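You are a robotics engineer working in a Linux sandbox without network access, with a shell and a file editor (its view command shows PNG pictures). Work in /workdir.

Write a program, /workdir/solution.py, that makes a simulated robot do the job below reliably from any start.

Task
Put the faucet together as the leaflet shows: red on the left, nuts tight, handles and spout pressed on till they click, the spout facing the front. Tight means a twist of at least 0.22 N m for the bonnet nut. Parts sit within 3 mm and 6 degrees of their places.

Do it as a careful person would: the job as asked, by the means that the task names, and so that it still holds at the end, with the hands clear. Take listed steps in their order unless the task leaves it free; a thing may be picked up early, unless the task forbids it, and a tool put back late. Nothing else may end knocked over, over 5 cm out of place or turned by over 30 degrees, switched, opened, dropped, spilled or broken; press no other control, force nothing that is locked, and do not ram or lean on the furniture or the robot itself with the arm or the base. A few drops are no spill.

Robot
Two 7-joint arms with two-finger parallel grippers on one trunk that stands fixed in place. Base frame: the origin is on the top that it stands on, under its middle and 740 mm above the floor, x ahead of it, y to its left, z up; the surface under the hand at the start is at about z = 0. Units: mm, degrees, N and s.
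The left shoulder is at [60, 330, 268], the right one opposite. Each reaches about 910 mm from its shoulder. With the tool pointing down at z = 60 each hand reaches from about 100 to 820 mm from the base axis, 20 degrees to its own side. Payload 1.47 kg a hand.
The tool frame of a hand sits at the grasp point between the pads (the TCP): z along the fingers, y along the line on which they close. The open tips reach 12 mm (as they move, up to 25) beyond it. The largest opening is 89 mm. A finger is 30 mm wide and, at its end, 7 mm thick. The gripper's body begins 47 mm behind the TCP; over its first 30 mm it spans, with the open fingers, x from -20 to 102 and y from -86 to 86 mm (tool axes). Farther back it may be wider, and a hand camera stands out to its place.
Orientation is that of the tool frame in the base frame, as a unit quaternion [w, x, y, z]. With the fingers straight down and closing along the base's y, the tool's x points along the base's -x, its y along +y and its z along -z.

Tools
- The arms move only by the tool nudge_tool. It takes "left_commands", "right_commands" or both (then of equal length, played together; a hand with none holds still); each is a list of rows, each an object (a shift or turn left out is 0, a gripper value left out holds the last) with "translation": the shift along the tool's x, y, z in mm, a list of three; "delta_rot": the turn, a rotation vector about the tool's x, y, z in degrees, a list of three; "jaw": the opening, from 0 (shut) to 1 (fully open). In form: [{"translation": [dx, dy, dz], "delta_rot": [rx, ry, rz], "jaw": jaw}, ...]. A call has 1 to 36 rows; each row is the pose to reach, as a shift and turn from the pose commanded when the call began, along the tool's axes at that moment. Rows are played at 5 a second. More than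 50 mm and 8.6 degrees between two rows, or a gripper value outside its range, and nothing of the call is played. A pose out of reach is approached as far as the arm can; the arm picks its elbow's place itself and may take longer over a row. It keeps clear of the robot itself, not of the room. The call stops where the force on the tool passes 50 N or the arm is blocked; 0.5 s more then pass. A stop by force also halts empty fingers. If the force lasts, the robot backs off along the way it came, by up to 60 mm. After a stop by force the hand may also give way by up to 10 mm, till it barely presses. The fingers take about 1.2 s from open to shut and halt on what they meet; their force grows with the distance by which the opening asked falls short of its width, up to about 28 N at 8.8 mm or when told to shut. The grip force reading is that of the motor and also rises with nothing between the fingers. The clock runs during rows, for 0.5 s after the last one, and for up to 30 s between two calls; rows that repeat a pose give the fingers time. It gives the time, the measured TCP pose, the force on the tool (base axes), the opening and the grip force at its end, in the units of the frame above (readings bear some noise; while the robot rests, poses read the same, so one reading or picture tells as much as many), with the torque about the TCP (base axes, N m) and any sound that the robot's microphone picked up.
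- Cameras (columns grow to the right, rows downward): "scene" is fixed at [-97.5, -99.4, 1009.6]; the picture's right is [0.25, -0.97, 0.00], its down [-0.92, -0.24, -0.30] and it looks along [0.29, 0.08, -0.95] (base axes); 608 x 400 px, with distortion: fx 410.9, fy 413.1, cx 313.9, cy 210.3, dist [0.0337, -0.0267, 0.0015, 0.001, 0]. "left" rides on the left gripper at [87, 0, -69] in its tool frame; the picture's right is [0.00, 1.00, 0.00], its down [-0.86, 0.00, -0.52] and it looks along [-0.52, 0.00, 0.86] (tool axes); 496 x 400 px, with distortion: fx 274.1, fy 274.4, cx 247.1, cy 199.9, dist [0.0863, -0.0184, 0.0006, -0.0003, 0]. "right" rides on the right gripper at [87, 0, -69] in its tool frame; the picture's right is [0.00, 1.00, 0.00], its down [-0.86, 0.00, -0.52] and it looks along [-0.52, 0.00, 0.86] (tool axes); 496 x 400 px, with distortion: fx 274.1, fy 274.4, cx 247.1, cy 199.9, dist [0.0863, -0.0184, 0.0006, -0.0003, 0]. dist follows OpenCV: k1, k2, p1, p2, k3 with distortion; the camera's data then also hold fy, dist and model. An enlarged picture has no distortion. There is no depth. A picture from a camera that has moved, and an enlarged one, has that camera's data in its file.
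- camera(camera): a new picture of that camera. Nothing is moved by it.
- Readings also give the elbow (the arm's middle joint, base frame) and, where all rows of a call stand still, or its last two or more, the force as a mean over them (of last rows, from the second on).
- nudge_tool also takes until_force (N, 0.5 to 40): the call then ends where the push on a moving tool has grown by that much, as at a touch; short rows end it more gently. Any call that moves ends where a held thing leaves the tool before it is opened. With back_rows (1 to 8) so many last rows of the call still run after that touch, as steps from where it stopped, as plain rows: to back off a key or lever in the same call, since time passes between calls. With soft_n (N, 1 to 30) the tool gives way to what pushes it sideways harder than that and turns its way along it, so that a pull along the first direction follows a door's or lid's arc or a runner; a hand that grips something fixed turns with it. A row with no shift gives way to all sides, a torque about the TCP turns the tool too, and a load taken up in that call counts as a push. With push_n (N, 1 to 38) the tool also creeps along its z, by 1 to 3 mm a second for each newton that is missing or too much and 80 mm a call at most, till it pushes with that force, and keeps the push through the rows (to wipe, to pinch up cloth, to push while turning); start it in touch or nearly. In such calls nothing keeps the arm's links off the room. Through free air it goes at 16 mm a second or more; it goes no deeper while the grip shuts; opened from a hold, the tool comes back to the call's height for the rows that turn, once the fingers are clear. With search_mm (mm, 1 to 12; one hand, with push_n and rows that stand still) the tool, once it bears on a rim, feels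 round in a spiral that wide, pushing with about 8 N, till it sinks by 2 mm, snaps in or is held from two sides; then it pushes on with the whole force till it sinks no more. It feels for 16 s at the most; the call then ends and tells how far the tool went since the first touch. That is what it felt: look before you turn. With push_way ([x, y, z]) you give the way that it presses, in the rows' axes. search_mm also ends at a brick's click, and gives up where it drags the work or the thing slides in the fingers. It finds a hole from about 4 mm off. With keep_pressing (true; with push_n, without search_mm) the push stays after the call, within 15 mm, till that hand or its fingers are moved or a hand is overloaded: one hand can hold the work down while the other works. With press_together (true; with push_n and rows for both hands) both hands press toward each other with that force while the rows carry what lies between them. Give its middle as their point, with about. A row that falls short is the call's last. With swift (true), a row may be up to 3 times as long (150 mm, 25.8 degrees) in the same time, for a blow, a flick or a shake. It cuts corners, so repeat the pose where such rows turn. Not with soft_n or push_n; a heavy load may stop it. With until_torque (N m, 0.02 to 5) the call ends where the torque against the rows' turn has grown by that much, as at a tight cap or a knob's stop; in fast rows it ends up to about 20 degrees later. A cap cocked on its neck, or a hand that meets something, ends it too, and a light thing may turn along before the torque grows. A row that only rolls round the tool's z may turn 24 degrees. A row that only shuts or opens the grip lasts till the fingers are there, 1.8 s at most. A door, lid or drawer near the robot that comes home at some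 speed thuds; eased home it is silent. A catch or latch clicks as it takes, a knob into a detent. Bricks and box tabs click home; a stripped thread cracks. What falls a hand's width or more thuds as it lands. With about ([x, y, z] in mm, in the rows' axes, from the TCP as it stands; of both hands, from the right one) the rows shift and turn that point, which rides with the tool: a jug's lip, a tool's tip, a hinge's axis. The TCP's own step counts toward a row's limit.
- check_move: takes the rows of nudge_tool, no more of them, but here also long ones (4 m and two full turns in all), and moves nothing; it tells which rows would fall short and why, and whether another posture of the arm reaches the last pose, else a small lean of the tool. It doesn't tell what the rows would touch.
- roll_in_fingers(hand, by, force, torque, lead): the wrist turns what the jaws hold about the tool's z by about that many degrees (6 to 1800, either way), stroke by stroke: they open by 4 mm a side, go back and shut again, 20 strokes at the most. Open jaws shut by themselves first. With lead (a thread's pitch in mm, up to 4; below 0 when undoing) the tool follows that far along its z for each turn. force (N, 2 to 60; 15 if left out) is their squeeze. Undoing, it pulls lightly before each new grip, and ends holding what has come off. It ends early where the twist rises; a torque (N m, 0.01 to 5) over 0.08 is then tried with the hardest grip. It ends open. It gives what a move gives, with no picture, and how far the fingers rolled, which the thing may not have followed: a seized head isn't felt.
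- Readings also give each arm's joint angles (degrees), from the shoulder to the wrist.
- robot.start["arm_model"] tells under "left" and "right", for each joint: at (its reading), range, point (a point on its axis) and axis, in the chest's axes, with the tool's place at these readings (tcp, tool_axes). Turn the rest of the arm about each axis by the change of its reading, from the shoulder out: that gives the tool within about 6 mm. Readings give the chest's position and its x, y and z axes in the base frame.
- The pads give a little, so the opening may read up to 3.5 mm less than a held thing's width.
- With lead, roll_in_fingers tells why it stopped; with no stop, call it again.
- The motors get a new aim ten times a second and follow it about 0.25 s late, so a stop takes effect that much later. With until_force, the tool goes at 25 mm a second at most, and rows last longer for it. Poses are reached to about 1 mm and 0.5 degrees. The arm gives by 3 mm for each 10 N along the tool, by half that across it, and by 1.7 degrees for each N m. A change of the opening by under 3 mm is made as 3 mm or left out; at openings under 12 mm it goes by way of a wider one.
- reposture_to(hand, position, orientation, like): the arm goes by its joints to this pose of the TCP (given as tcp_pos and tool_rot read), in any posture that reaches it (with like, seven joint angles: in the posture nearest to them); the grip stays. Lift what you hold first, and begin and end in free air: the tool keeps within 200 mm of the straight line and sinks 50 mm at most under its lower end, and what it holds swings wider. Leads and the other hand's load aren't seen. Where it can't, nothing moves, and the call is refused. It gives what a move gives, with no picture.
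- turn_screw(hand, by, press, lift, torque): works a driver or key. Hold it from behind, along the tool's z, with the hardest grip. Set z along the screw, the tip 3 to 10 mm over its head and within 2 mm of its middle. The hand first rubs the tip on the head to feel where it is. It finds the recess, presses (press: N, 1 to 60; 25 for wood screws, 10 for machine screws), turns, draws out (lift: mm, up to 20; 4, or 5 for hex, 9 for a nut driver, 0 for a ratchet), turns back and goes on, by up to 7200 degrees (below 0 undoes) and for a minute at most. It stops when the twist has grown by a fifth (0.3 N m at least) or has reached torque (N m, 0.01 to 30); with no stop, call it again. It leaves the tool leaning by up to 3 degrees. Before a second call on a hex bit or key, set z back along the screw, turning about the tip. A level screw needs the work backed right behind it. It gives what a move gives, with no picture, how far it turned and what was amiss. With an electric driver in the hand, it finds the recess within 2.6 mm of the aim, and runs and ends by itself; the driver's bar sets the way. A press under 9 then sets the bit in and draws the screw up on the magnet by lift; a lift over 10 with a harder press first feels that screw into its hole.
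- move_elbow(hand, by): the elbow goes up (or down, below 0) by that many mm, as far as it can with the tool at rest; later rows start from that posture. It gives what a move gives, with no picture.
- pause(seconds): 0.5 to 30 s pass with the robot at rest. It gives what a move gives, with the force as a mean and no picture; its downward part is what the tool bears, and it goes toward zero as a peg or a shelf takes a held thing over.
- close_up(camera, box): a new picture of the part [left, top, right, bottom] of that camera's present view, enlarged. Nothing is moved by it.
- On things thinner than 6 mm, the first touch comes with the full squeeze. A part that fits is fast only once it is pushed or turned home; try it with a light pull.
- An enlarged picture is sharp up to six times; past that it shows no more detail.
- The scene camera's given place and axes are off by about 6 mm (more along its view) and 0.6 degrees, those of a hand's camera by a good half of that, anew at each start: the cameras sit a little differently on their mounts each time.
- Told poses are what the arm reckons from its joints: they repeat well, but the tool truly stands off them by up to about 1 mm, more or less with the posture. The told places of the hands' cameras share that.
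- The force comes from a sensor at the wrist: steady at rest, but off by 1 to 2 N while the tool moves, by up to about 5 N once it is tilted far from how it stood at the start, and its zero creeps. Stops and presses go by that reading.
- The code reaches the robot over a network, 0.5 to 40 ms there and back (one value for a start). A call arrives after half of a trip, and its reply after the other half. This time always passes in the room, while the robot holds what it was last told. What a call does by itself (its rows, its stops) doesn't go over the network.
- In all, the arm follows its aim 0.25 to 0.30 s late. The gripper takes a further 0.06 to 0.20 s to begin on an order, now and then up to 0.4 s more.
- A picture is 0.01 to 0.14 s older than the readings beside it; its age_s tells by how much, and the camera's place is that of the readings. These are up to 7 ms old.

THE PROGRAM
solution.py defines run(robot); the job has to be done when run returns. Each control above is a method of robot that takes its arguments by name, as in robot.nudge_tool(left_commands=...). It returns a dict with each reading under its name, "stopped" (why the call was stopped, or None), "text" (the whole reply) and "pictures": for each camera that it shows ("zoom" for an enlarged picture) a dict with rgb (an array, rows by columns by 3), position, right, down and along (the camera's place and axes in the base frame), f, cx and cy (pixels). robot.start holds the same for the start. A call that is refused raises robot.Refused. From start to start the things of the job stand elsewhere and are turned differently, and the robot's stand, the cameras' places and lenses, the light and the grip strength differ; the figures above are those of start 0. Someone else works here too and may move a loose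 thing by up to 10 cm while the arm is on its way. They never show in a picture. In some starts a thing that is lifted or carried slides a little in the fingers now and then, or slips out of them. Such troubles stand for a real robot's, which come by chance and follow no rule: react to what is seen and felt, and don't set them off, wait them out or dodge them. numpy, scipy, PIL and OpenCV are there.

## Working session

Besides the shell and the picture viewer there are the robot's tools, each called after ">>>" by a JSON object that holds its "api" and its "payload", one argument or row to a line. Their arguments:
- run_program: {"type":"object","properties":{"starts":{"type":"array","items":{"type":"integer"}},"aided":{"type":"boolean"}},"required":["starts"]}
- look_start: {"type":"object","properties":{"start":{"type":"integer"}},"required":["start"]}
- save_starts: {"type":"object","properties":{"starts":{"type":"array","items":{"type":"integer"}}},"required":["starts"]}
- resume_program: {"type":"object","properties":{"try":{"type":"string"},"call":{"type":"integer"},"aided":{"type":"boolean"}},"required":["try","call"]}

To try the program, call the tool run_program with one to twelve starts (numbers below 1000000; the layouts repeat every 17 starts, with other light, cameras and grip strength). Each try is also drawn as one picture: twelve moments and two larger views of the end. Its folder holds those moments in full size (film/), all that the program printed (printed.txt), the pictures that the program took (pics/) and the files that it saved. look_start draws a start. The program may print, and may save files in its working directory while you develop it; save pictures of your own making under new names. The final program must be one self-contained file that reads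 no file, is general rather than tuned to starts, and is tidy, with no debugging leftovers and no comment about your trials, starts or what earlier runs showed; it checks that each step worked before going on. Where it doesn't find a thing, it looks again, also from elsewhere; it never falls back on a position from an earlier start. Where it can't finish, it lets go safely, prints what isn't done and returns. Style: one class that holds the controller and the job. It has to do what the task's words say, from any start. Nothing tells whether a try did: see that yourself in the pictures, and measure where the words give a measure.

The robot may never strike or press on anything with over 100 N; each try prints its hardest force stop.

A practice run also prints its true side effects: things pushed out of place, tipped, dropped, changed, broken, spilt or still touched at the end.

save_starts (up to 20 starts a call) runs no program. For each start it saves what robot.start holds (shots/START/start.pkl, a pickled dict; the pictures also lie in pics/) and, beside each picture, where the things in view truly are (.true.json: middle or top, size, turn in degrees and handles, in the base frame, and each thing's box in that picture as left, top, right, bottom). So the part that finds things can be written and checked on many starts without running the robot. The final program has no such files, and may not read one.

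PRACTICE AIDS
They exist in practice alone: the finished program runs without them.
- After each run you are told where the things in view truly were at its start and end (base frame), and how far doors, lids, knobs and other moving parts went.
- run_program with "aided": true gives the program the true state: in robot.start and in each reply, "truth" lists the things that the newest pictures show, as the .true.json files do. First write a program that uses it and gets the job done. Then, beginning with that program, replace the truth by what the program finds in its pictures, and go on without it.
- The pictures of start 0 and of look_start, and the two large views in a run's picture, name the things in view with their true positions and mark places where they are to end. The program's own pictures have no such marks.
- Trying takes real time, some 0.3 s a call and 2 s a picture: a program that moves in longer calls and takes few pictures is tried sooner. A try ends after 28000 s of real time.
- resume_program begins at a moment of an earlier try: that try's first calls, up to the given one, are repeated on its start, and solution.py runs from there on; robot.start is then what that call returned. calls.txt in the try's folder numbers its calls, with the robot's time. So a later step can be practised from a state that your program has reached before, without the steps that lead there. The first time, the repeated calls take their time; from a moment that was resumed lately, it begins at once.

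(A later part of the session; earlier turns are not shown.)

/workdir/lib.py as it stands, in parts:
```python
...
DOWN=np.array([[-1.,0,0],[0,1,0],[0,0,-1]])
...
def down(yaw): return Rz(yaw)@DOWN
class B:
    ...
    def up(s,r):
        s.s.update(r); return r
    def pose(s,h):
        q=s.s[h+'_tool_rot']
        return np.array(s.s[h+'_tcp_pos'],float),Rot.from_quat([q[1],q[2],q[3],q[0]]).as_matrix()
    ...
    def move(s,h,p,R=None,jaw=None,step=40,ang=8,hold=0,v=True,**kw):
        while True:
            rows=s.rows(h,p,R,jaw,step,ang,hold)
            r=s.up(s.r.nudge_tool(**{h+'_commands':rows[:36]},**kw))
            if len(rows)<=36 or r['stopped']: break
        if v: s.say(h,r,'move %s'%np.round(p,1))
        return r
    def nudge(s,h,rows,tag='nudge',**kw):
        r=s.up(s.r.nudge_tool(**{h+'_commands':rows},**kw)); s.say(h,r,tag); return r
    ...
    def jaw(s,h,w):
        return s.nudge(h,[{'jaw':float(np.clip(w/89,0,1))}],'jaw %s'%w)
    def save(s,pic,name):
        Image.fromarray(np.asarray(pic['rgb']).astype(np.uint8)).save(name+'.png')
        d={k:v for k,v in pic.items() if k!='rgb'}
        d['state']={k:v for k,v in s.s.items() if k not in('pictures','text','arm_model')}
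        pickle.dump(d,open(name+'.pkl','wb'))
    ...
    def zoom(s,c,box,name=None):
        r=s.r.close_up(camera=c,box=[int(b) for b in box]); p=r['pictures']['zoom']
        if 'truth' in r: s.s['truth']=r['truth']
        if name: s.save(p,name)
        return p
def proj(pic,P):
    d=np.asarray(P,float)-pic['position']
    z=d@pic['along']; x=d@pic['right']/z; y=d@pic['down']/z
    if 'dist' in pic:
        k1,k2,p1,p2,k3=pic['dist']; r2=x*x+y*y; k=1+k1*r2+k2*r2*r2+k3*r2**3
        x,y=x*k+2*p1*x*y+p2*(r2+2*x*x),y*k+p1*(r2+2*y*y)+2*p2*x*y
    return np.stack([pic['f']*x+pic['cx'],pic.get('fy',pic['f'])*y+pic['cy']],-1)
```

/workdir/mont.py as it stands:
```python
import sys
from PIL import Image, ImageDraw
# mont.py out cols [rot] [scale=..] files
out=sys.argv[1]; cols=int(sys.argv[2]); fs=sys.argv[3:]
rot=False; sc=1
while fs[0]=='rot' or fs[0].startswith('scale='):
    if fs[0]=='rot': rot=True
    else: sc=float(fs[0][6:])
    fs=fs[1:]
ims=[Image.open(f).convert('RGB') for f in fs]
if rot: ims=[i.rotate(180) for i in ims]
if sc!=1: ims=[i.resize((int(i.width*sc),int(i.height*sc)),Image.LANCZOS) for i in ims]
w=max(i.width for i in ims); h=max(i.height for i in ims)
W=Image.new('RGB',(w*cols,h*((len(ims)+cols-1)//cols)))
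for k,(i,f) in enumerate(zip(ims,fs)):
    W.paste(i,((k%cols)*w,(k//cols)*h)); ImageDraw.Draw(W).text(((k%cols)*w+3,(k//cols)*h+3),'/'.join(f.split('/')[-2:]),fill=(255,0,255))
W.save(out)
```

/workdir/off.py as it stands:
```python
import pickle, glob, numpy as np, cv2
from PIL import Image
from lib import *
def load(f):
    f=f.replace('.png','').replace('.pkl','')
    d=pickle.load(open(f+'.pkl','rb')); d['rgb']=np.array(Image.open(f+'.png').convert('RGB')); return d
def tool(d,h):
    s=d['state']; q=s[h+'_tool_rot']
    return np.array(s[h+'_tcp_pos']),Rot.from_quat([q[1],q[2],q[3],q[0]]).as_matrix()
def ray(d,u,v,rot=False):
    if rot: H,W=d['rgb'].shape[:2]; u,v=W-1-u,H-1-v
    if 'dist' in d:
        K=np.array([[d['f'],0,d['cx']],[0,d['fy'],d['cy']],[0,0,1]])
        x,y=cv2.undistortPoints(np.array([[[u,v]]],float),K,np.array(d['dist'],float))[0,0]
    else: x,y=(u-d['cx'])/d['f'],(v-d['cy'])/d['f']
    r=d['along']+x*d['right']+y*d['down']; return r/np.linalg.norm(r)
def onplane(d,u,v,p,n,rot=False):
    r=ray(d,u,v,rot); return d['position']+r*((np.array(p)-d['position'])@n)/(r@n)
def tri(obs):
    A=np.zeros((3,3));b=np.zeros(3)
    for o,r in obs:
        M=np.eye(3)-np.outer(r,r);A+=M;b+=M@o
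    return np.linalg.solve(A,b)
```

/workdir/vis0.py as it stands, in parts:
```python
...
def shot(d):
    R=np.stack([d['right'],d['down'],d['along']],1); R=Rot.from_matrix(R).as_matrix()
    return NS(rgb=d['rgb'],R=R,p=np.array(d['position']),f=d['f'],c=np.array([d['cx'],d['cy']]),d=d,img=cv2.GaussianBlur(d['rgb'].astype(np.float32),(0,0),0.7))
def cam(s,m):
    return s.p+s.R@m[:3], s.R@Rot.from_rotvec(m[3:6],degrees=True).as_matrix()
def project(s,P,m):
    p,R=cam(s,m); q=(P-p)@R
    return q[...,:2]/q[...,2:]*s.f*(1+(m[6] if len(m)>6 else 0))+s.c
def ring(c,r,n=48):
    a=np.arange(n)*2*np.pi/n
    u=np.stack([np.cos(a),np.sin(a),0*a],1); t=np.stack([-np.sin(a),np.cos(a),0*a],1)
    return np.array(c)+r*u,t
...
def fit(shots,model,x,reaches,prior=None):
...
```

View /workdir/v/a.png

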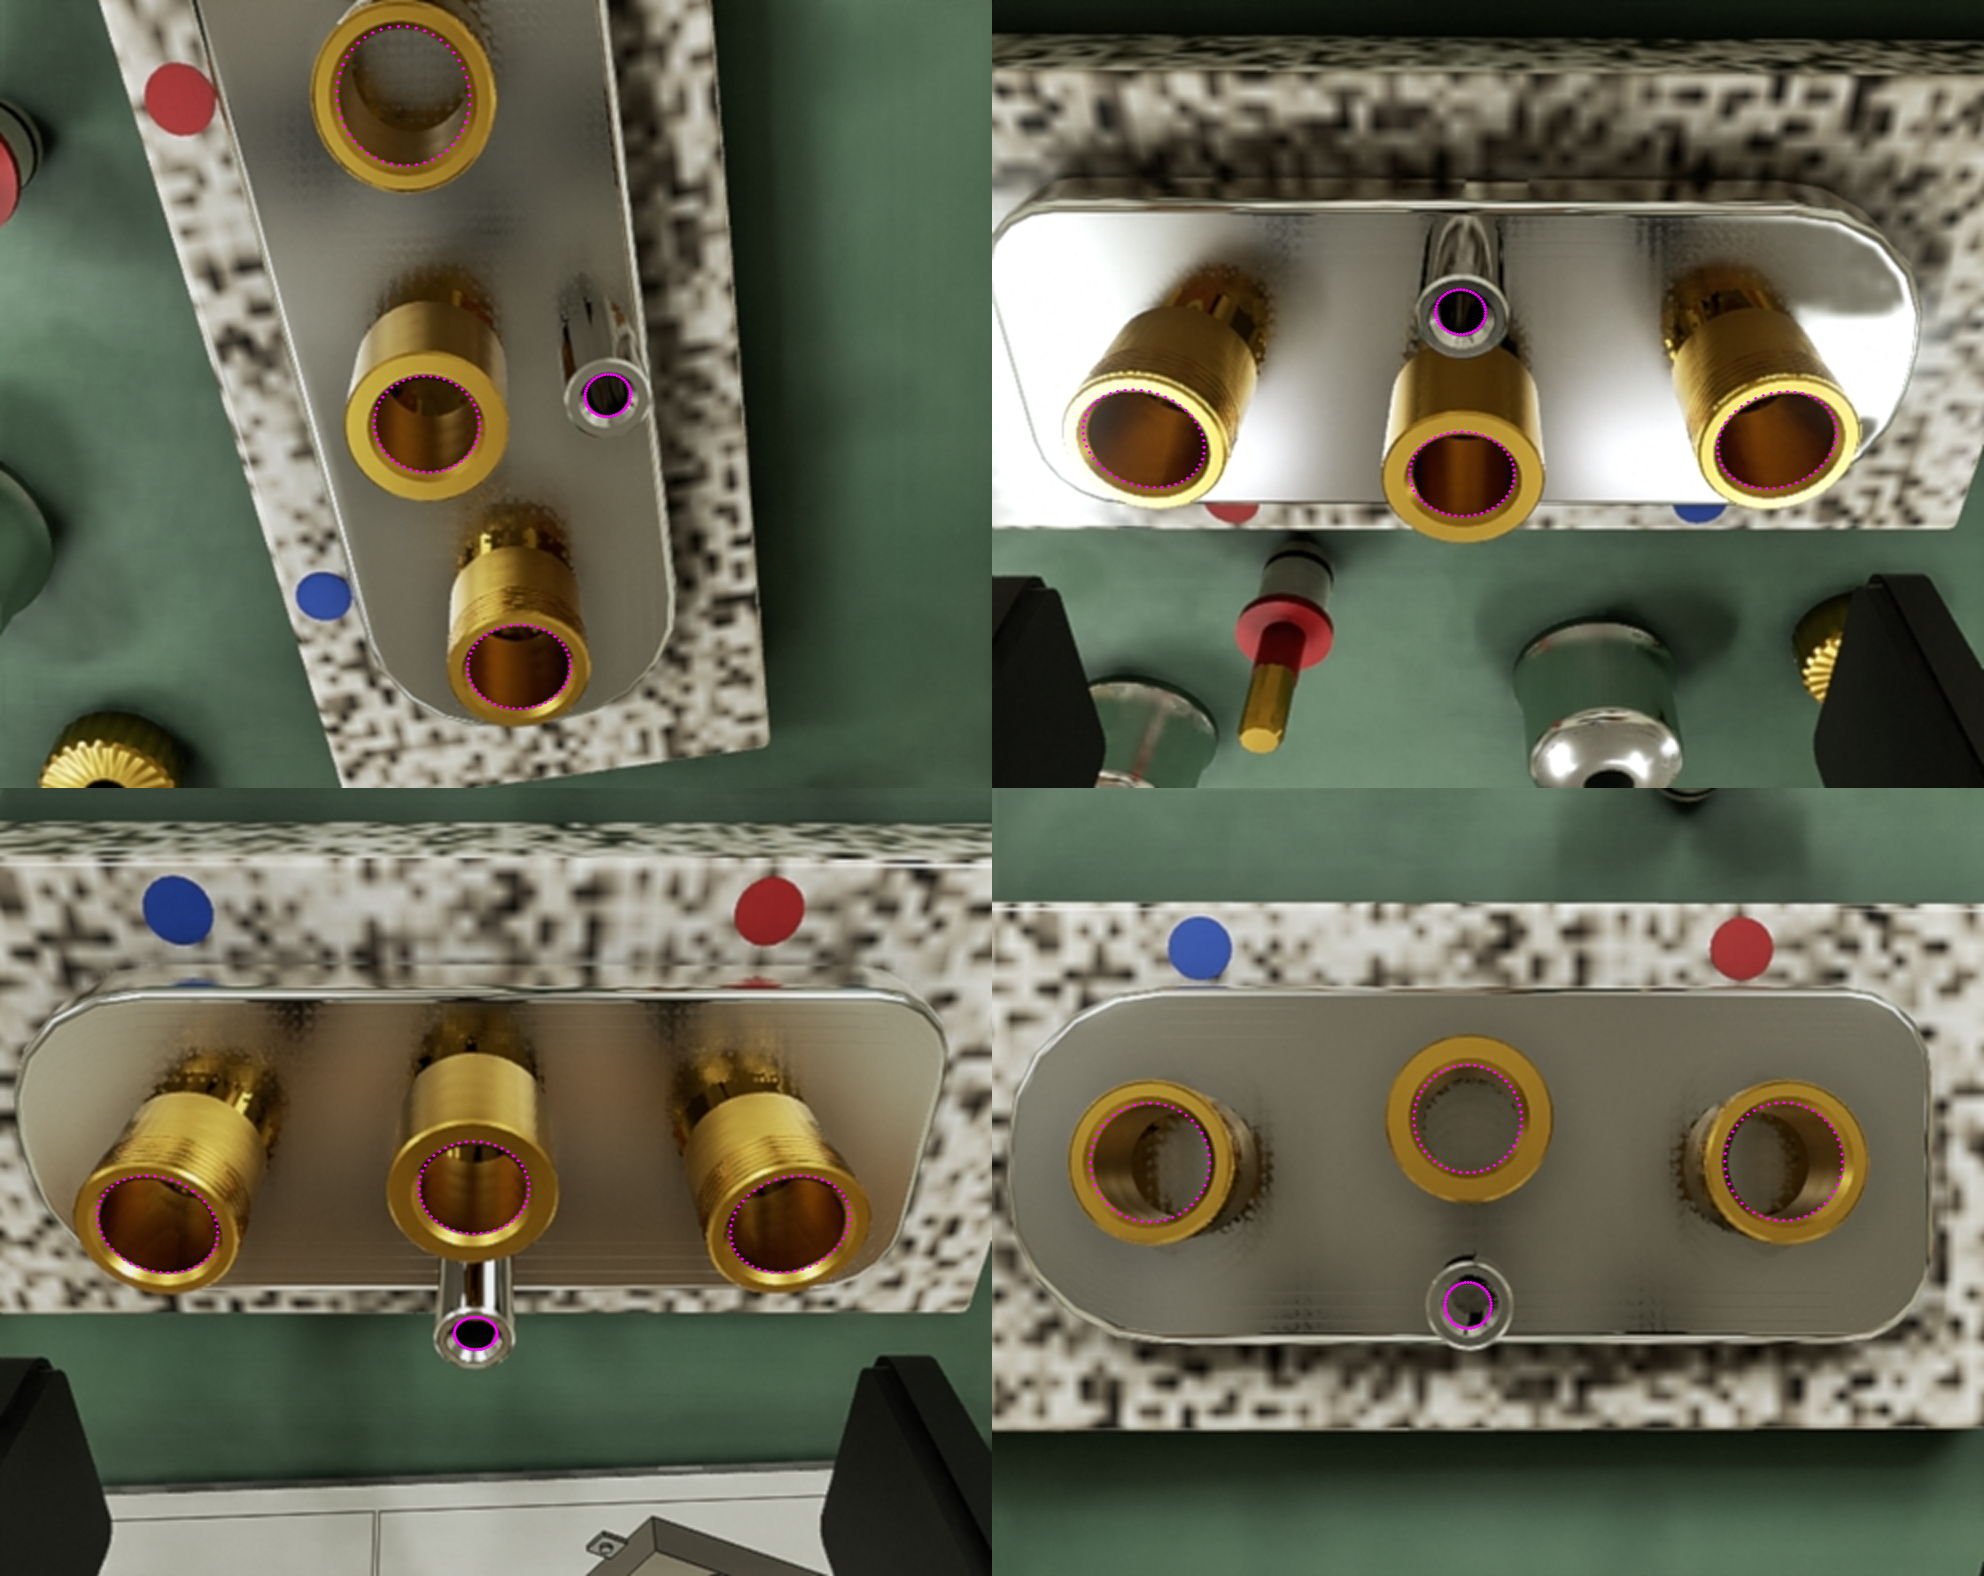

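```bash
cd /workdir && cat >> vis0.py <<'EOF'
def section(s,m,o,ex,ez,xr,zr,sc,grid=5):
    xs=np.arange(xr[0]*sc,xr[1]*sc)/sc; zs=np.arange(zr[1]*sc,zr[0]*sc,-1)/sc
    P=np.array(o)+xs[None,:,None]*ex+zs[:,None,None]*ez
    uv=project(s,P,m).astype(np.float32)
    im=cv2.remap(s.rgb,uv[...,0],uv[...,1],cv2.INTER_CUBIC)
    for x in range(xr[0],xr[1]):
        for z in range(zr[0],zr[1]):
            if x%grid==0 and z%grid==0: cv2.circle(im,(int((x-xr[0])*sc),int((zr[1]-z)*sc)),1+(x%(2*grid)==0 and z%(2*grid)==0),(255,0,255) if x and z else (0,255,255),-1)
    for z in range(zr[0],zr[1]):
        if z%(2*grid)==0: cv2.putText(im,str(z),(0,int((zr[1]-z)*sc)+4),0,.4,(255,255,0))
    return im
def side(s,m,xy,xr,zr,sc):
    o=np.array([*xy,0.]); d=o-cam(s,m)[0]; ex=np.array([d[1],-d[0],0]); ex/=np.linalg.norm(ex)
    return section(s,m,o,ex,np.array([0,0,1.]),xr,zr,sc)
EOF
cat > t2.py <<'EOF'
from vis0 import *
np.set_printoptions(precision=2,suppress=True,linewidth=150)
m=np.load('x0.npy')[:7]*[1,1,1,1,1,1,.01]
L=lambda n: shot(load('runs/005_start0/'+n))
ims=[side(L('cart'),m,[284,-5],(-20,20),(-10,65),8),side(L('handle'),m,[344,-281],(-30,30),(-10,65),8),side(L('collar'),m,[430,-221],(-25,25),(-10,65),8),side(L('bell1'),m,[240,-87],(-28,28),(-10,65),8),side(L('nut1'),m,[257,-159],(-20,20),(-30,45),8)]
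Image.fromarray(np.hstack(ims)).save('v/a.png')
def c(names,x0,re=[10,6,3,2]):
    x,r,_=fit([L(n) for n in names],lambda x,s:(*ring(x[:3],x[3]),m),x0,re,lambda x:(x[2:3]-x0[2])*(10 if len(names)==1 else 0)); print(names,x,round(r,2))
c(['collar','collar1'],[430,-221,24,14]); c(['collar','collar1'],[430,-221,24,17])
c(['cart','cart1'],[284,-5,26,12]); c(['cart','cart1'],[284,-5,57,4.3],[6,3,2])
c(['handle','handle1','handle2'],[344,-281,30,8.5])
c(['bell1'],[240,-87,36.5,7]); c(['nut1'],[257,-159,14,6])
S=[shot(load(f)) for f in ['runs/007_start0/cal_a0','runs/007_start0/cal_b5','runs/007_start0/cal_a1','runs/007_start0/cal_a2']+[f'runs/005_start0/base{i}.png' for i in range(4)]]
for x0 in ([327,1,32,6],[327,-101,32,6]):
    print(fit(S,lambda x,s:(*ring(x[:3],x[3]),m),x0,[10,6,3,2])[:2])
for x0 in ([362.8,-49.67,68,13],[369.44,1.23,68,13],[392.8,-49.5,68,7]):
    print(fit(S,lambda x,s:(*ring(x[:3],x[3]),m),x0,[3,3,2])[:2])
ims=[]
a=np.radians(18); ex=np.array([-np.cos(a),-np.sin(a),0])
ims.append(section(L('spout3'),np.zeros(6),[382,207,0],ex,np.array([0,0,1.]),(-70,70),(0,175),4))
s=shot(load('runs/006_start7/top'));a=np.radians(10); ims.append(section(s,np.zeros(6),[396,-120,13],np.array([np.sin(a),-np.cos(a),0]),np.array([np.cos(a),np.sin(a),-0.07]),(-70,70),(-87,88),4))
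ims.append(side(L('rod'),np.zeros(6),[327,302],(-20,20),(0,175),4))
ims.append(section(L('base0'),m,[370,-49.6,30],np.array([0,-1.,0]),np.array([1,0,0.]),(-130,5),(-87,88),4))
Image.fromarray(np.hstack(ims)).save('v/b.png')
EOF
python3 t2.py
```

```text
['collar', 'collar1'] [ 430.42 -220.06   23.08   14.12] 0.2
['collar', 'collar1'] [ 430.46 -220.09   23.07   16.95] 0.26
['cart', 'cart1'] [281.39  -4.39  28.1   11.7 ] 0.23
['cart', 'cart1'] [283.74  -4.34  56.55   4.01] 0.29
['handle', 'handle1', 'handle2'] [ 344.28 -280.73   30.74    9.46] 0.62
['bell1'] [240.6  -86.29  36.5    6.74] 0.1
['nut1'] [ 257.23 -158.75   14.      6.11] 0.05
(array([328.8 ,   1.  ,  30.28,   5.93]), np.float64(0.3947868848150907))
(array([ 329.34, -100.52,   30.98,    5.95]), np.float64(0.4410939224407652))
(array([363.02, -49.73,  67.66,  13.35]), np.float64(0.5883901138207562))
(array([369.78,   1.17,  67.36,  12.92]), np.float64(0.5814150074448465))
(array([392.74, -49.48,  67.42,   6.88]), np.float64(0.6498264347718283))
```

View /workdir/v/a.png

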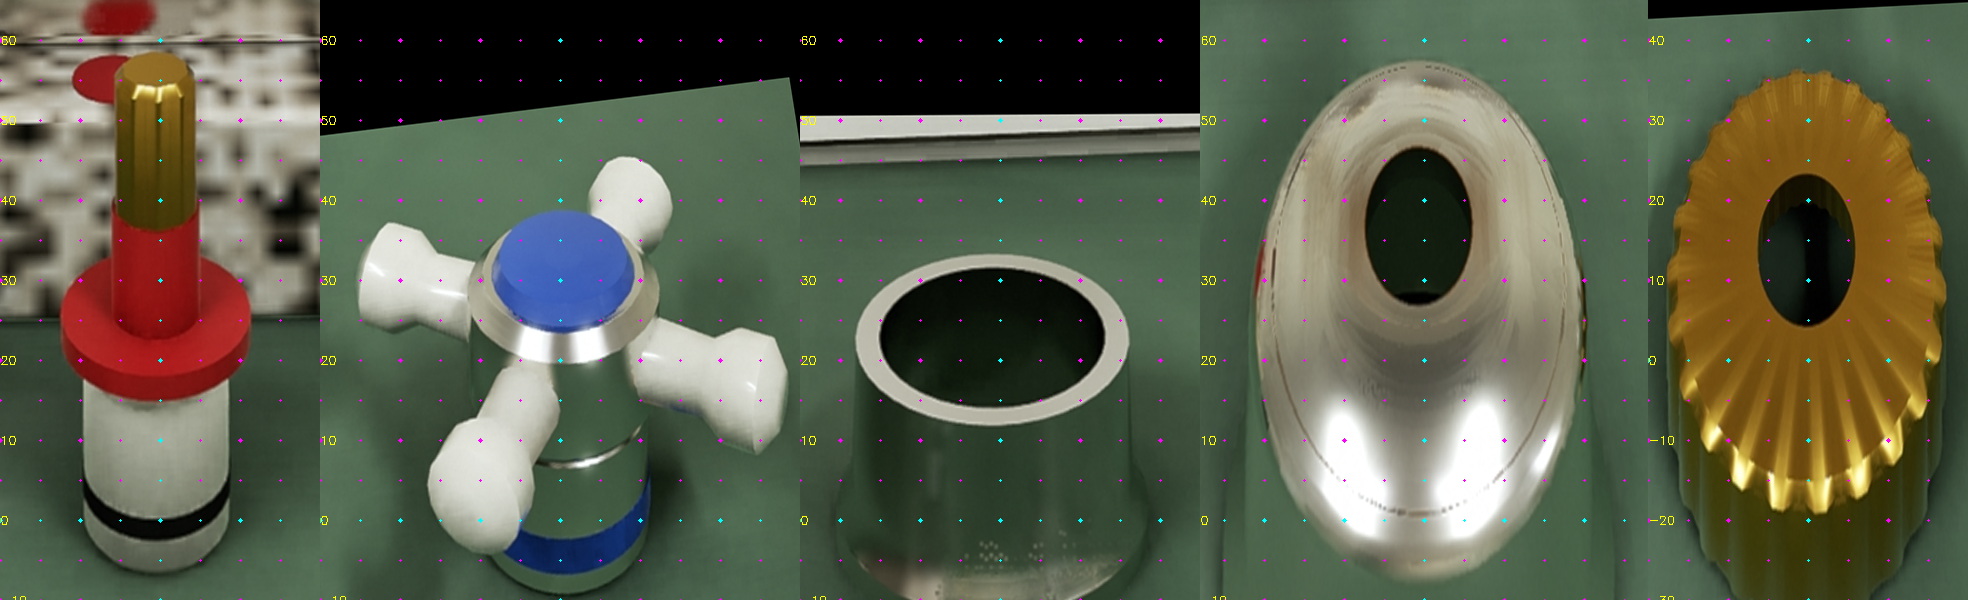

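View /workdir/v/b.png

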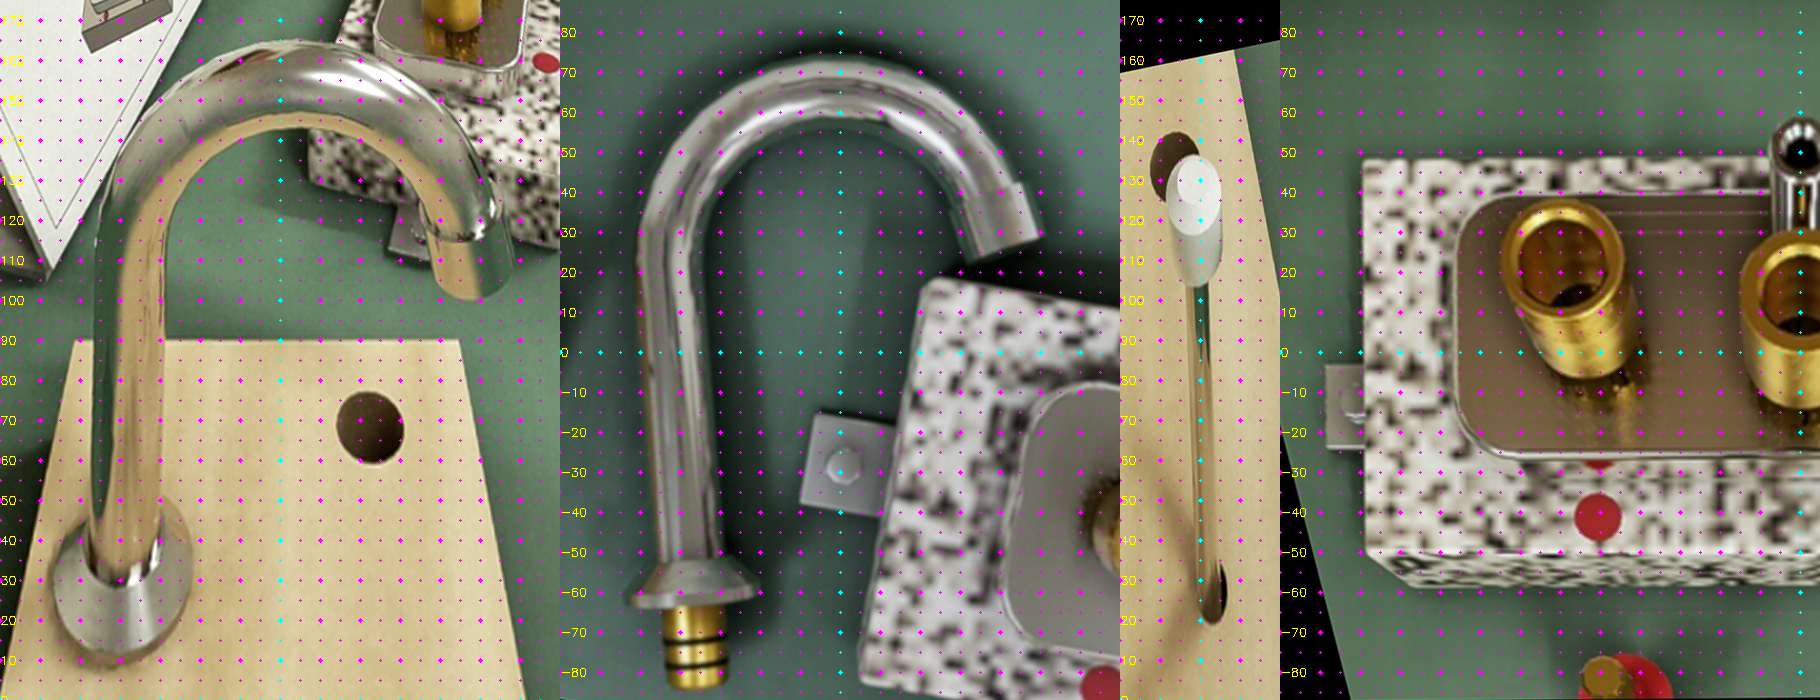

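```bash
cd /workdir
cat > exp.py <<'EOF'
import builtins
_log=open('log.txt','w')
def print(*a): builtins.print(*a,file=_log,flush=True)
CAMP=np.array([87.,0,-69]); CAMA=np.array([-0.516,0,0.8566])
def tip(w): return 24.8-(54.7-np.sqrt(54.7**2-(w/2-9.5)**2))
def zoomat(b,h,P,half,name):
    p,R=b.pose(h); P=np.array(P,float)
    pic=dict(position=p+R@CAMP,along=R@CAMA,right=R[:,1],down=np.cross(R@CAMA,R[:,1]),f=274.1,cx=247.1,cy=199.9,dist=[0.0863,-0.0184,0,0,0])
    c=proj(pic,P); w=max(half/np.linalg.norm(pic['position']-P)*274,34)
    b.zoom(h,[max(0,c[0]-w*1.24),max(0,c[1]-w),min(496,c[0]+w*1.24),min(400,c[1]+w)],name)
def say(s,h,r,tag):
    extra=[l for l in r['text'].split('\n') if not l.startswith(('left_','right_','t:','chest')) and 'joints allow' not in l]
    p,R=s.pose(h)
    print(f"{r.get('t')} {tag} -> {r[h+'_tcp_pos']} {np.round(Rot.from_matrix(R@DOWN.T).as_euler('xyz',degrees=True),1).tolist()} F{r[h+'_force']} Tz {r[h+'_ft_torque'][2]} o{r[h+'_opening']} g{r[h+'_gripper_force']} {r['stopped'] or ''} {extra or ''}".replace(', ',','))
B.say=say
def pick(b,h,xy,tz,yaw,w,wo,name):
    b.move(h,[*b.pose(h)[0][:2],170],v=False)
    b.move(h,[*xy,170],down(yaw),jaw=wo,v=False)
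    b.move(h,[*xy,tz+tip(w)+40],down(yaw),v=False,hold=2)
    b.move(h,[*xy,tz+tip(w)],down(yaw),step=10,hold=2)
    zoomat(b,h,[*xy,tz+8],30,name+'_pre')
    b.jaw(h,0)
    zoomat(b,h,[*xy,tz+8],30,name+'_grip')
    b.move(h,[*xy,170],down(yaw),step=25)
HOT=[369.44,1.23];MID=[362.81,-49.67];COLD=[370.08,-100.49];GUIDE=[392.77,-49.47]
def stepdown(b,h,xy,yaw,z0,z1,dz,fmax):
    for z in np.arange(z0,z1-.01,-dz):
        r=b.move(h,[*xy,z],down(yaw),hold=2)
        if r[h+'_force'][2]>fmax or r['stopped']: break
EOF
cat lib.py exp.py > solution.py; cat >> solution.py <<'EOF'
def run(robot):
    b=B(robot); h='right'
    b.move('left',[350,400,350],v=False)
    pick(b,h,[283.9,-4.4],28,-90,10,30,'cart')
    z0=28+tip(10)+68
    b.move(h,[*HOT,170],down(-90),v=False)
    b.move(h,[*HOT,z0+12],down(-90),hold=2)
    zoomat(b,h,[*HOT,95],45,'cart_hover')
    stepdown(b,h,HOT,-90,z0+2,z0-30,3,25)
    b.jaw(h,25); b.move(h,[*HOT,130],down(-90)); zoomat(b,h,[*HOT,75],30,'cart_in')
    pick(b,h,[257.2,-158.8],2,-90,34,50,'nut')
    z0=2+tip(34)
    b.move(h,[*HOT,170],down(-90),v=False)
    b.move(h,[*HOT,z0+112],down(-90),hold=2)
    zoomat(b,h,[*HOT,100],40,'nut_hover')
    stepdown(b,h,HOT,-90,z0+94,z0+74,5,8)
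    stepdown(b,h,HOT,-90,z0+72,z0+55,1.5,8)
    zoomat(b,h,[*HOT,75],30,'nut_on')
    for i in range(2):
        r=b.up(robot.roll_in_fingers(hand=h,by=1800,lead=1.5,torque=0.3)); b.say(h,r,'roll')
        zoomat(b,h,[*HOT,75],30,f'nut_roll{i}')
EOF
```

```text
(no output)
```

>>> {"api": "run_program", "payload": {
  "starts": [0],
  "aided": true
}}

```text
start 0: the program ran to its end; ended at 146 s after 54 calls; force stops 0; side effects: none; picture: runs/008_start0/film.png
truly, at the start (base frame, mm): hot cartridge middle [284.0, -5.0, 28.0], turned 160.0 degrees; trim bell middle [217.0, 51.0, 18.0], turned -128.0 degrees; cold cartridge middle [161.0, 274.0, 28.0], turned 174.0 degrees; trim bell middle [240.0, -87.0, 18.0], turned -48.0 degrees; spout collar middle [430.0, -221.0, 12.0], turned -44.0 degrees; lift rod middle [327.0, 302.0, 66.0], turned -72.0 degrees; bonnet nut middle [257.0, -159.0, 7.0], turned -119.0 degrees; hot handle middle [369.0, -370.0, 16.0], turned -88.0 degrees; bonnet nut middle [137.0, -233.0, 7.0], turned -98.0 degrees; cold handle middle [344.0, -281.0, 16.0], turned -123.0 degrees; faucet spout middle [382.0, 207.0, 84.0], turned -72.0 degrees; drilled block middle [375.0, 246.0, 14.0], turned -72.0 degrees; leaflet middle [602.0, -75.0, 133.0], turned -87.0 degrees
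truly, at the end (base frame, mm): hot cartridge middle [370.0, 1.0, 73.0], turned 160.0 degrees; trim bell middle [217.0, 51.0, 18.0], turned -128.0 degrees; cold cartridge middle [161.0, 274.0, 28.0], turned 174.0 degrees; trim bell middle [240.0, -87.0, 18.0], turned -48.0 degrees; lift rod middle [327.0, 302.0, 66.0], turned -72.0 degrees; bonnet nut middle [370.0, 1.0, 68.0], turned -120.0 degrees; bonnet nut middle [137.0, -233.0, 7.0], turned -98.0 degrees; cold handle middle [344.0, -281.0, 16.0], turned -123.0 degrees; faucet spout middle [382.0, 207.0, 84.0], turned -72.0 degrees; leaflet middle [602.0, -75.0, 133.0], turned -87.0 degrees; drilled block middle [375.0, 246.0, 14.0], turned -72.0 degrees
```

```bash
cd /workdir; R=runs/008_start0; cat $R/log.txt; python3 mont.py v/a.png 4 rot scale=0.8 $R/{cart_pre,cart_grip,cart_hover,cart_in,nut_grip,nut_hover,nut_on,nut_roll1}.png
```

```text
10.5 move [283.9  -4.4  52.6] -> [284.0,-4.6,52.5] [0.2,-0.2,-89.7] F[0.2,0.1,-0.3] Tz 0.0 o30.0 g0.0  
12.0 jaw 0 -> [284.0,-4.6,52.5] [0.2,-0.2,-89.7] F[0.3,0.1,-0.1] Tz -0.01 o10.8 g28.5  
13.7 move [283.9  -4.4 170. ] -> [284.0,-4.4,170.7] [-0.4,-0.1,-90.2] F[0.5,0.3,-0.7] Tz 0.0 o10.8 g27.7  
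16.1 move [369.4   1.2 132.6] -> [369.1,1.0,132.3] [0.2,-0.0,-89.5] F[0.0,0.2,-0.6] Tz -0.01 o10.8 g27.7  
17.4 move [369.4   1.2 122.6] -> [369.7,1.7,122.6] [0.0,0.0,-90.0] F[0.3,0.1,-0.5] Tz 0.0 o10.8 g28.0  
18.6 move [369.4   1.2 119.6] -> [368.6,1.3,119.5] [0.0,0.0,-90.0] F[0.3,0.1,-0.7] Tz -0.01 o10.8 g27.8  
19.7 move [369.4   1.2 116.6] -> [370.3,0.8,118.0] [0.0,0.0,-90.0] F[-0.7,-0.7,2.8] Tz -0.01 o10.8 g28.3  
20.9 move [369.4   1.2 113.6] -> [369.7,1.6,114.0] [0.2,0.0,-90.2] F[0.5,-0.4,3.2] Tz 0.01 o10.8 g27.8  
22.0 move [369.4   1.2 110.6] -> [370.2,1.7,111.6] [-0.2,-0.1,-90.1] F[0.4,-1.1,5.5] Tz -0.02 o10.8 g27.9  
23.2 move [369.4   1.2 107.6] -> [369.7,1.2,107.7] [0.1,0.1,-90.0] F[1.2,-0.1,5.0] Tz 0.0 o10.8 g27.9  
24.4 move [369.4   1.2 104.6] -> [369.4,1.3,105.1] [0.2,0.0,-90.2] F[1.9,-0.9,5.7] Tz -0.02 o10.8 g27.8  
25.5 move [369.4   1.2 101.6] -> [369.6,1.2,101.2] [0.1,-0.1,-90.2] F[1.8,-0.6,5.6] Tz 0.0 o10.8 g27.5  
26.7 move [369.4   1.2  98.6] -> [369.4,1.4,98.7] [0.0,0.2,-89.7] F[1.6,-0.3,5.4] Tz -0.01 o10.8 g28.1  
27.8 move [369.4   1.2  95.6] -> [369.5,1.2,97.0] [-0.2,0.1,-90.0] F[0.9,0.1,7.6] Tz 0.04 o10.8 g27.8  
29.0 move [369.4   1.2  92.6] -> [369.4,1.3,96.9] [0.0,-0.2,-90.1] F[-3.2,-3.9,18.6] Tz -0.01 o10.8 g27.5  
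30.5 jaw 25 -> [369.4,1.2,96.9] [0.0,-0.2,-90.1] F[0.4,0.2,0.0] Tz 0.0 o24.8 g0.0  
31.3 move [369.4   1.2 130. ] -> [367.7,0.4,121.2] [0.0,-0.2,-90.1] F[0.1,0.1,-0.3] Tz -0.01 o24.8 g0.1  
37.5 move [ 257.2 -158.8   26.3] -> [257.0,-159.1,26.4] [0.2,0.0,-90.2] F[-0.1,0.0,0.0] Tz 0.0 o49.6 g0.0  
39.0 jaw 0 -> [257.0,-159.1,26.5] [0.2,0.0,-90.2] F[0.0,-0.2,0.4] Tz 0.0 o34.0 g28.2  
40.9 move [ 257.2 -158.8  170. ] -> [257.1,-159.2,169.9] [0.0,0.2,-89.7] F[0.0,0.3,-0.2] Tz -0.01 o34.0 g28.1  
43.9 move [369.4   1.2 138.3] -> [369.4,-0.1,138.5] [0.0,0.0,-90.2] F[0.1,0.1,-0.2] Tz -0.01 o34.0 g28.0  
45.2 move [369.4   1.2 120.3] -> [369.3,1.4,120.5] [-0.1,-0.1,-90.2] F[0.1,0.1,-0.1] Tz 0.0 o34.0 g28.0  
46.3 move [369.4   1.2 115.3] -> [369.2,1.4,114.9] [-0.1,-0.1,-89.6] F[0.1,0.2,-0.3] Tz 0.01 o34.0 g28.3  
47.5 move [369.4   1.2 110.3] -> [369.3,1.6,110.7] [-0.2,-0.0,-90.1] F[0.1,0.4,-0.3] Tz 0.0 o34.0 g28.7  
48.6 move [369.4   1.2 105.3] -> [369.6,1.4,105.1] [0.3,0.0,-90.2] F[0.2,0.1,-0.4] Tz 0.0 o34.0 g27.8  
49.8 move [369.4   1.2 100.3] -> [369.5,1.2,100.6] [-0.1,-0.1,-89.6] F[0.1,0.4,-0.7] Tz 0.0 o34.0 g27.7  
51.0 move [369.4   1.2  98.3] -> [369.5,0.8,98.2] [-0.2,0.4,-90.1] F[0.0,0.2,-0.9] Tz 0.0 o34.0 g28.0  
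52.1 move [369.4   1.2  96.8] -> [369.3,1.0,96.7] [-0.1,-0.1,-90.2] F[0.1,0.3,-0.4] Tz -0.01 o34.0 g27.3  
53.3 move [369.4   1.2  95.3] -> [369.5,1.6,95.2] [0.4,-0.1,-90.2] F[0.2,0.4,-0.6] Tz -0.01 o34.0 g28.1  
54.4 move [369.4   1.2  93.8] -> [369.5,1.3,93.8] [-0.1,-0.1,-89.6] F[0.6,0.3,-0.6] Tz -0.01 o34.0 g27.9  
55.6 move [369.4   1.2  92.3] -> [369.8,1.3,92.4] [0.1,-0.1,-90.1] F[2.9,1.4,-1.3] Tz 0.0 o34.0 g27.9  
56.7 move [369.4   1.2  90.8] -> [369.8,1.3,92.4] [0.0,-0.2,-90.1] F[2.5,0.6,1.8] Tz -0.01 o34.0 g27.7  
57.9 move [369.4   1.2  89.3] -> [369.8,1.1,92.4] [0.2,0.5,-90.2] F[1.8,-1.2,8.8] Tz 0.01 o34.0 g27.6  
133.0 roll -> [370.2,0.9,88.6] [0.0,-1.2,133.5] F[-0.1,0.0,-0.3] Tz -0.02 o51.2 g0.1 the twist at the wrist rose to the torque asked for ['fingers rolled: 1088.0','strokes: 8','stopped: the twist at the wrist rose to the torque asked for']
145.7 roll -> [369.8,1.3,88.1] [-0.0,-1.1,132.5] F[-0.1,0.1,-0.3] Tz 0.0 o49.1 g0.0 the twist at the wrist rose to the torque asked for ['fingers rolled: 0.0','strokes: 2','stopped: the twist at the wrist rose to the torque asked for']
```

View /workdir/v/a.png

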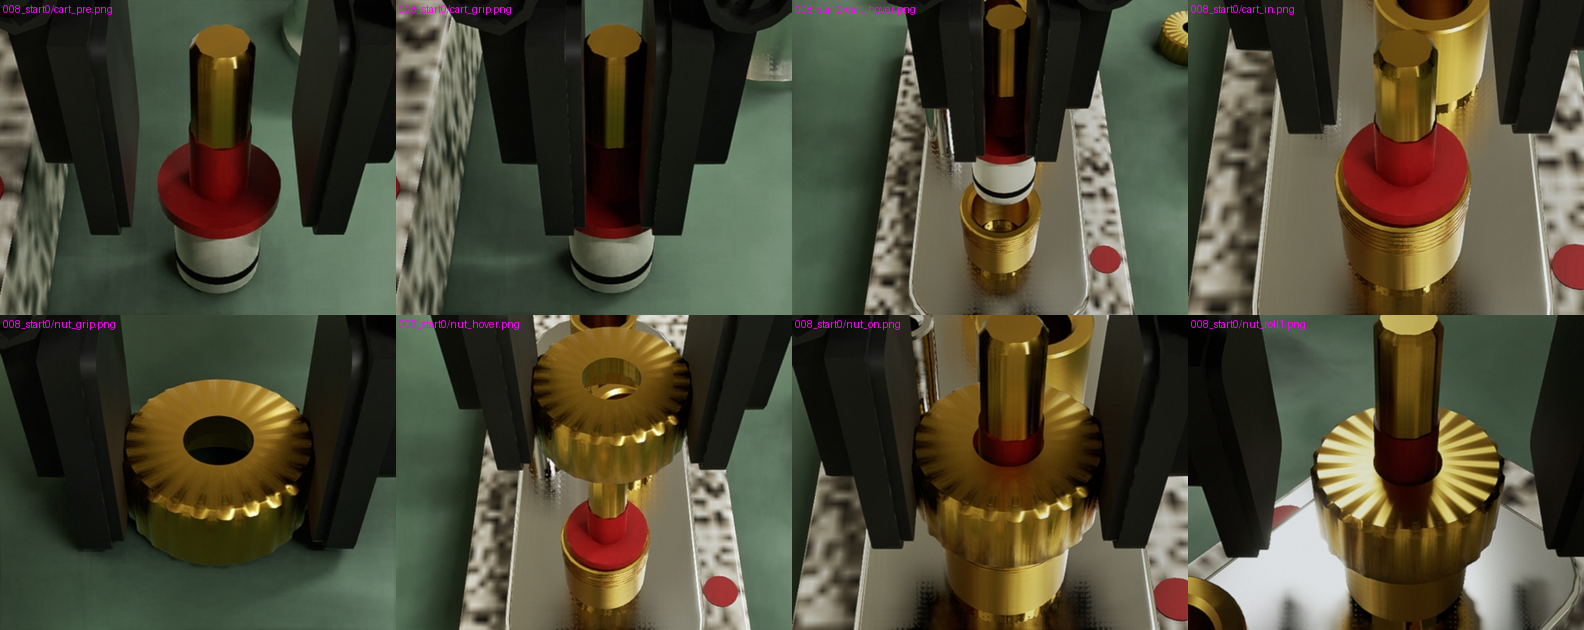

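```bash
cd /workdir
cat >> exp.py <<'EOF'
def rows(s,h,p,R=None,jaw=None,step=40,ang=8,hold=0):
    if not hasattr(s,'cmd'): s.cmd={}
    p0,R0=s.cmd.get(h) or s.pose(h)
    if R is None: R=R0
    d=R0.T@(np.array(p,float)-p0); w=Rot.from_matrix(R0.T@R).as_rotvec(degrees=True)
    n=int(max(1,np.ceil(np.linalg.norm(d)/step),np.ceil(np.linalg.norm(w)/ang)))
    out=[]
    for i in list(range(1,n+1))+[n]*hold:
        row={'translation':(d*i/n).tolist(),'delta_rot':(w*i/n).tolist()}
        if jaw is not None: row['jaw']=float(np.clip(jaw/89,0,1))
        out.append(row)
    s.cmd[h]=(np.array(p,float),R)
    return out
def move(s,h,p,R=None,jaw=None,step=40,ang=8,hold=0,v=True,**kw):
    r=s.up(s.r.nudge_tool(**{h+'_commands':s.rows(h,p,R,jaw,step,ang,hold)},**kw))
    if r['stopped'] or 'push_n' in kw or 'soft_n' in kw: s.cmd[h]=None
    if v: s.say(h,r,'move %s %s'%(np.round(p,1).tolist(),kw or ''))
    return r
B.rows=rows; B.move=move
def push(b,h,n,k=8,**kw):
    r=b.nudge(h,[{}]*k,f'push {n} {kw}',push_n=n,**kw); b.cmd[h]=None; return r
def rise(b,h,dz):
    p,R=b.cmd.get(h) or b.pose(h); b.move(h,p+[0,0,dz],R,step=15,hold=2); b.cmd[h]=None
EOF
cat lib.py exp.py > solution.py; cat >> solution.py <<'EOF'
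def run(robot):
    b=B(robot); h='right'; b.cmd={}
    rise(b,h,80); print(b.s['right_joint angles'])
    b.move(h,[*HOT,170],down(-150))
    pick(b,h,[240.6,-86.3],16,-120,42,60,'bell')
    z0=16+tip(42)
    b.move(h,[*HOT,170],down(0),v=False)
    b.move(h,[*HOT,z0+112],down(0),hold=2)
    for d in ([.3,0,0],[.6,0,0],[.9,0,0],[.6,0,0],[.3,0,0],[0,0,0],[0,.3,0],[0,.6,0],[0,.3,0],[0,0,0]):
        b.move(h,np.array([*HOT,z0+112])+d,down(0),hold=1)
    zoomat(b,h,[*HOT,120],45,'bell_hover')
    b.move(h,[*HOT,z0+35],down(0),step=5,until_force=5)
    zoomat(b,h,[*HOT,70],45,'bell_on')
    b.jaw(h,54); rise(b,h,80)
    pick(b,h,[430.4,-220.1],10,-45,34,50,'collar')
    z0=10+tip(34)
    b.move(h,[*MID,170],down(-90),v=False)
    b.move(h,[*MID,z0+80],down(-90),hold=2)
    zoomat(b,h,[*MID,80],45,'collar_hover')
    b.move(h,[*MID,z0+35],down(-90),step=5,until_force=5)
    zoomat(b,h,[*MID,60],45,'collar_on')
    b.jaw(h,39); rise(b,h,80)
    pick(b,h,[344.3,-280.7],12,-123,56,72,'handle')
    z0=12+tip(56)
    b.move(h,[*HOT,170],down(0),v=False)
    b.move(h,[*HOT,z0+112],down(0),hold=2)
    zoomat(b,h,[*HOT,120],45,'handle_hover')
    stepdown(b,h,HOT,0,z0+100,z0+66,3,30)
    zoomat(b,h,[*HOT,100],45,'handle_on')
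    b.jaw(h,68); rise(b,h,60)
    zoomat(b,h,[*HOT,100],45,'handle_on2')
EOF
```

```text
(no output)
```

>>> {"api": "resume_program", "payload": {
  "try": "runs/008_start0",
  "call": 53,
  "aided": true
}}

```text
start 0: the program ran to its end; ended at 231 s after 69 calls; force stops 0; side effects: none; picture: runs/009_start0/film.png
truly, at the start (base frame, mm): hot cartridge middle [284.0, -5.0, 28.0], turned 160.0 degrees; trim bell middle [217.0, 51.0, 18.0], turned -128.0 degrees; cold cartridge middle [161.0, 274.0, 28.0], turned 174.0 degrees; trim bell middle [240.0, -87.0, 18.0], turned -48.0 degrees; spout collar middle [430.0, -221.0, 12.0], turned -44.0 degrees; lift rod middle [327.0, 302.0, 66.0], turned -72.0 degrees; bonnet nut middle [257.0, -159.0, 7.0], turned -119.0 degrees; hot handle middle [369.0, -370.0, 16.0], turned -88.0 degrees; bonnet nut middle [137.0, -233.0, 7.0], turned -98.0 degrees; cold handle middle [344.0, -281.0, 16.0], turned -123.0 degrees; faucet spout middle [382.0, 207.0, 84.0], turned -72.0 degrees; drilled block middle [375.0, 246.0, 14.0], turned -72.0 degrees; leaflet middle [602.0, -75.0, 133.0], turned -87.0 degrees
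truly, at the end (base frame, mm): trim bell middle [217.0, 51.0, 18.0], turned -128.0 degrees; cold cartridge middle [161.0, 274.0, 28.0], turned 174.0 degrees; trim bell middle [370.0, 1.0, 62.0], turned 73.0 degrees; spout collar middle [362.0, -50.0, 56.0], turned -90.0 degrees; lift rod middle [327.0, 302.0, 66.0], turned -72.0 degrees; hot handle middle [369.0, -370.0, 16.0], turned -88.0 degrees; bonnet nut middle [137.0, -233.0, 7.0], turned -98.0 degrees; cold handle middle [370.0, 1.0, 102.0], turned 0.0 degrees; faucet spout middle [382.0, 207.0, 84.0], turned -72.0 degrees; leaflet middle [602.0, -75.0, 133.0], turned -87.0 degrees; drilled block middle [375.0, 246.0, 14.0], turned -72.0 degrees
```

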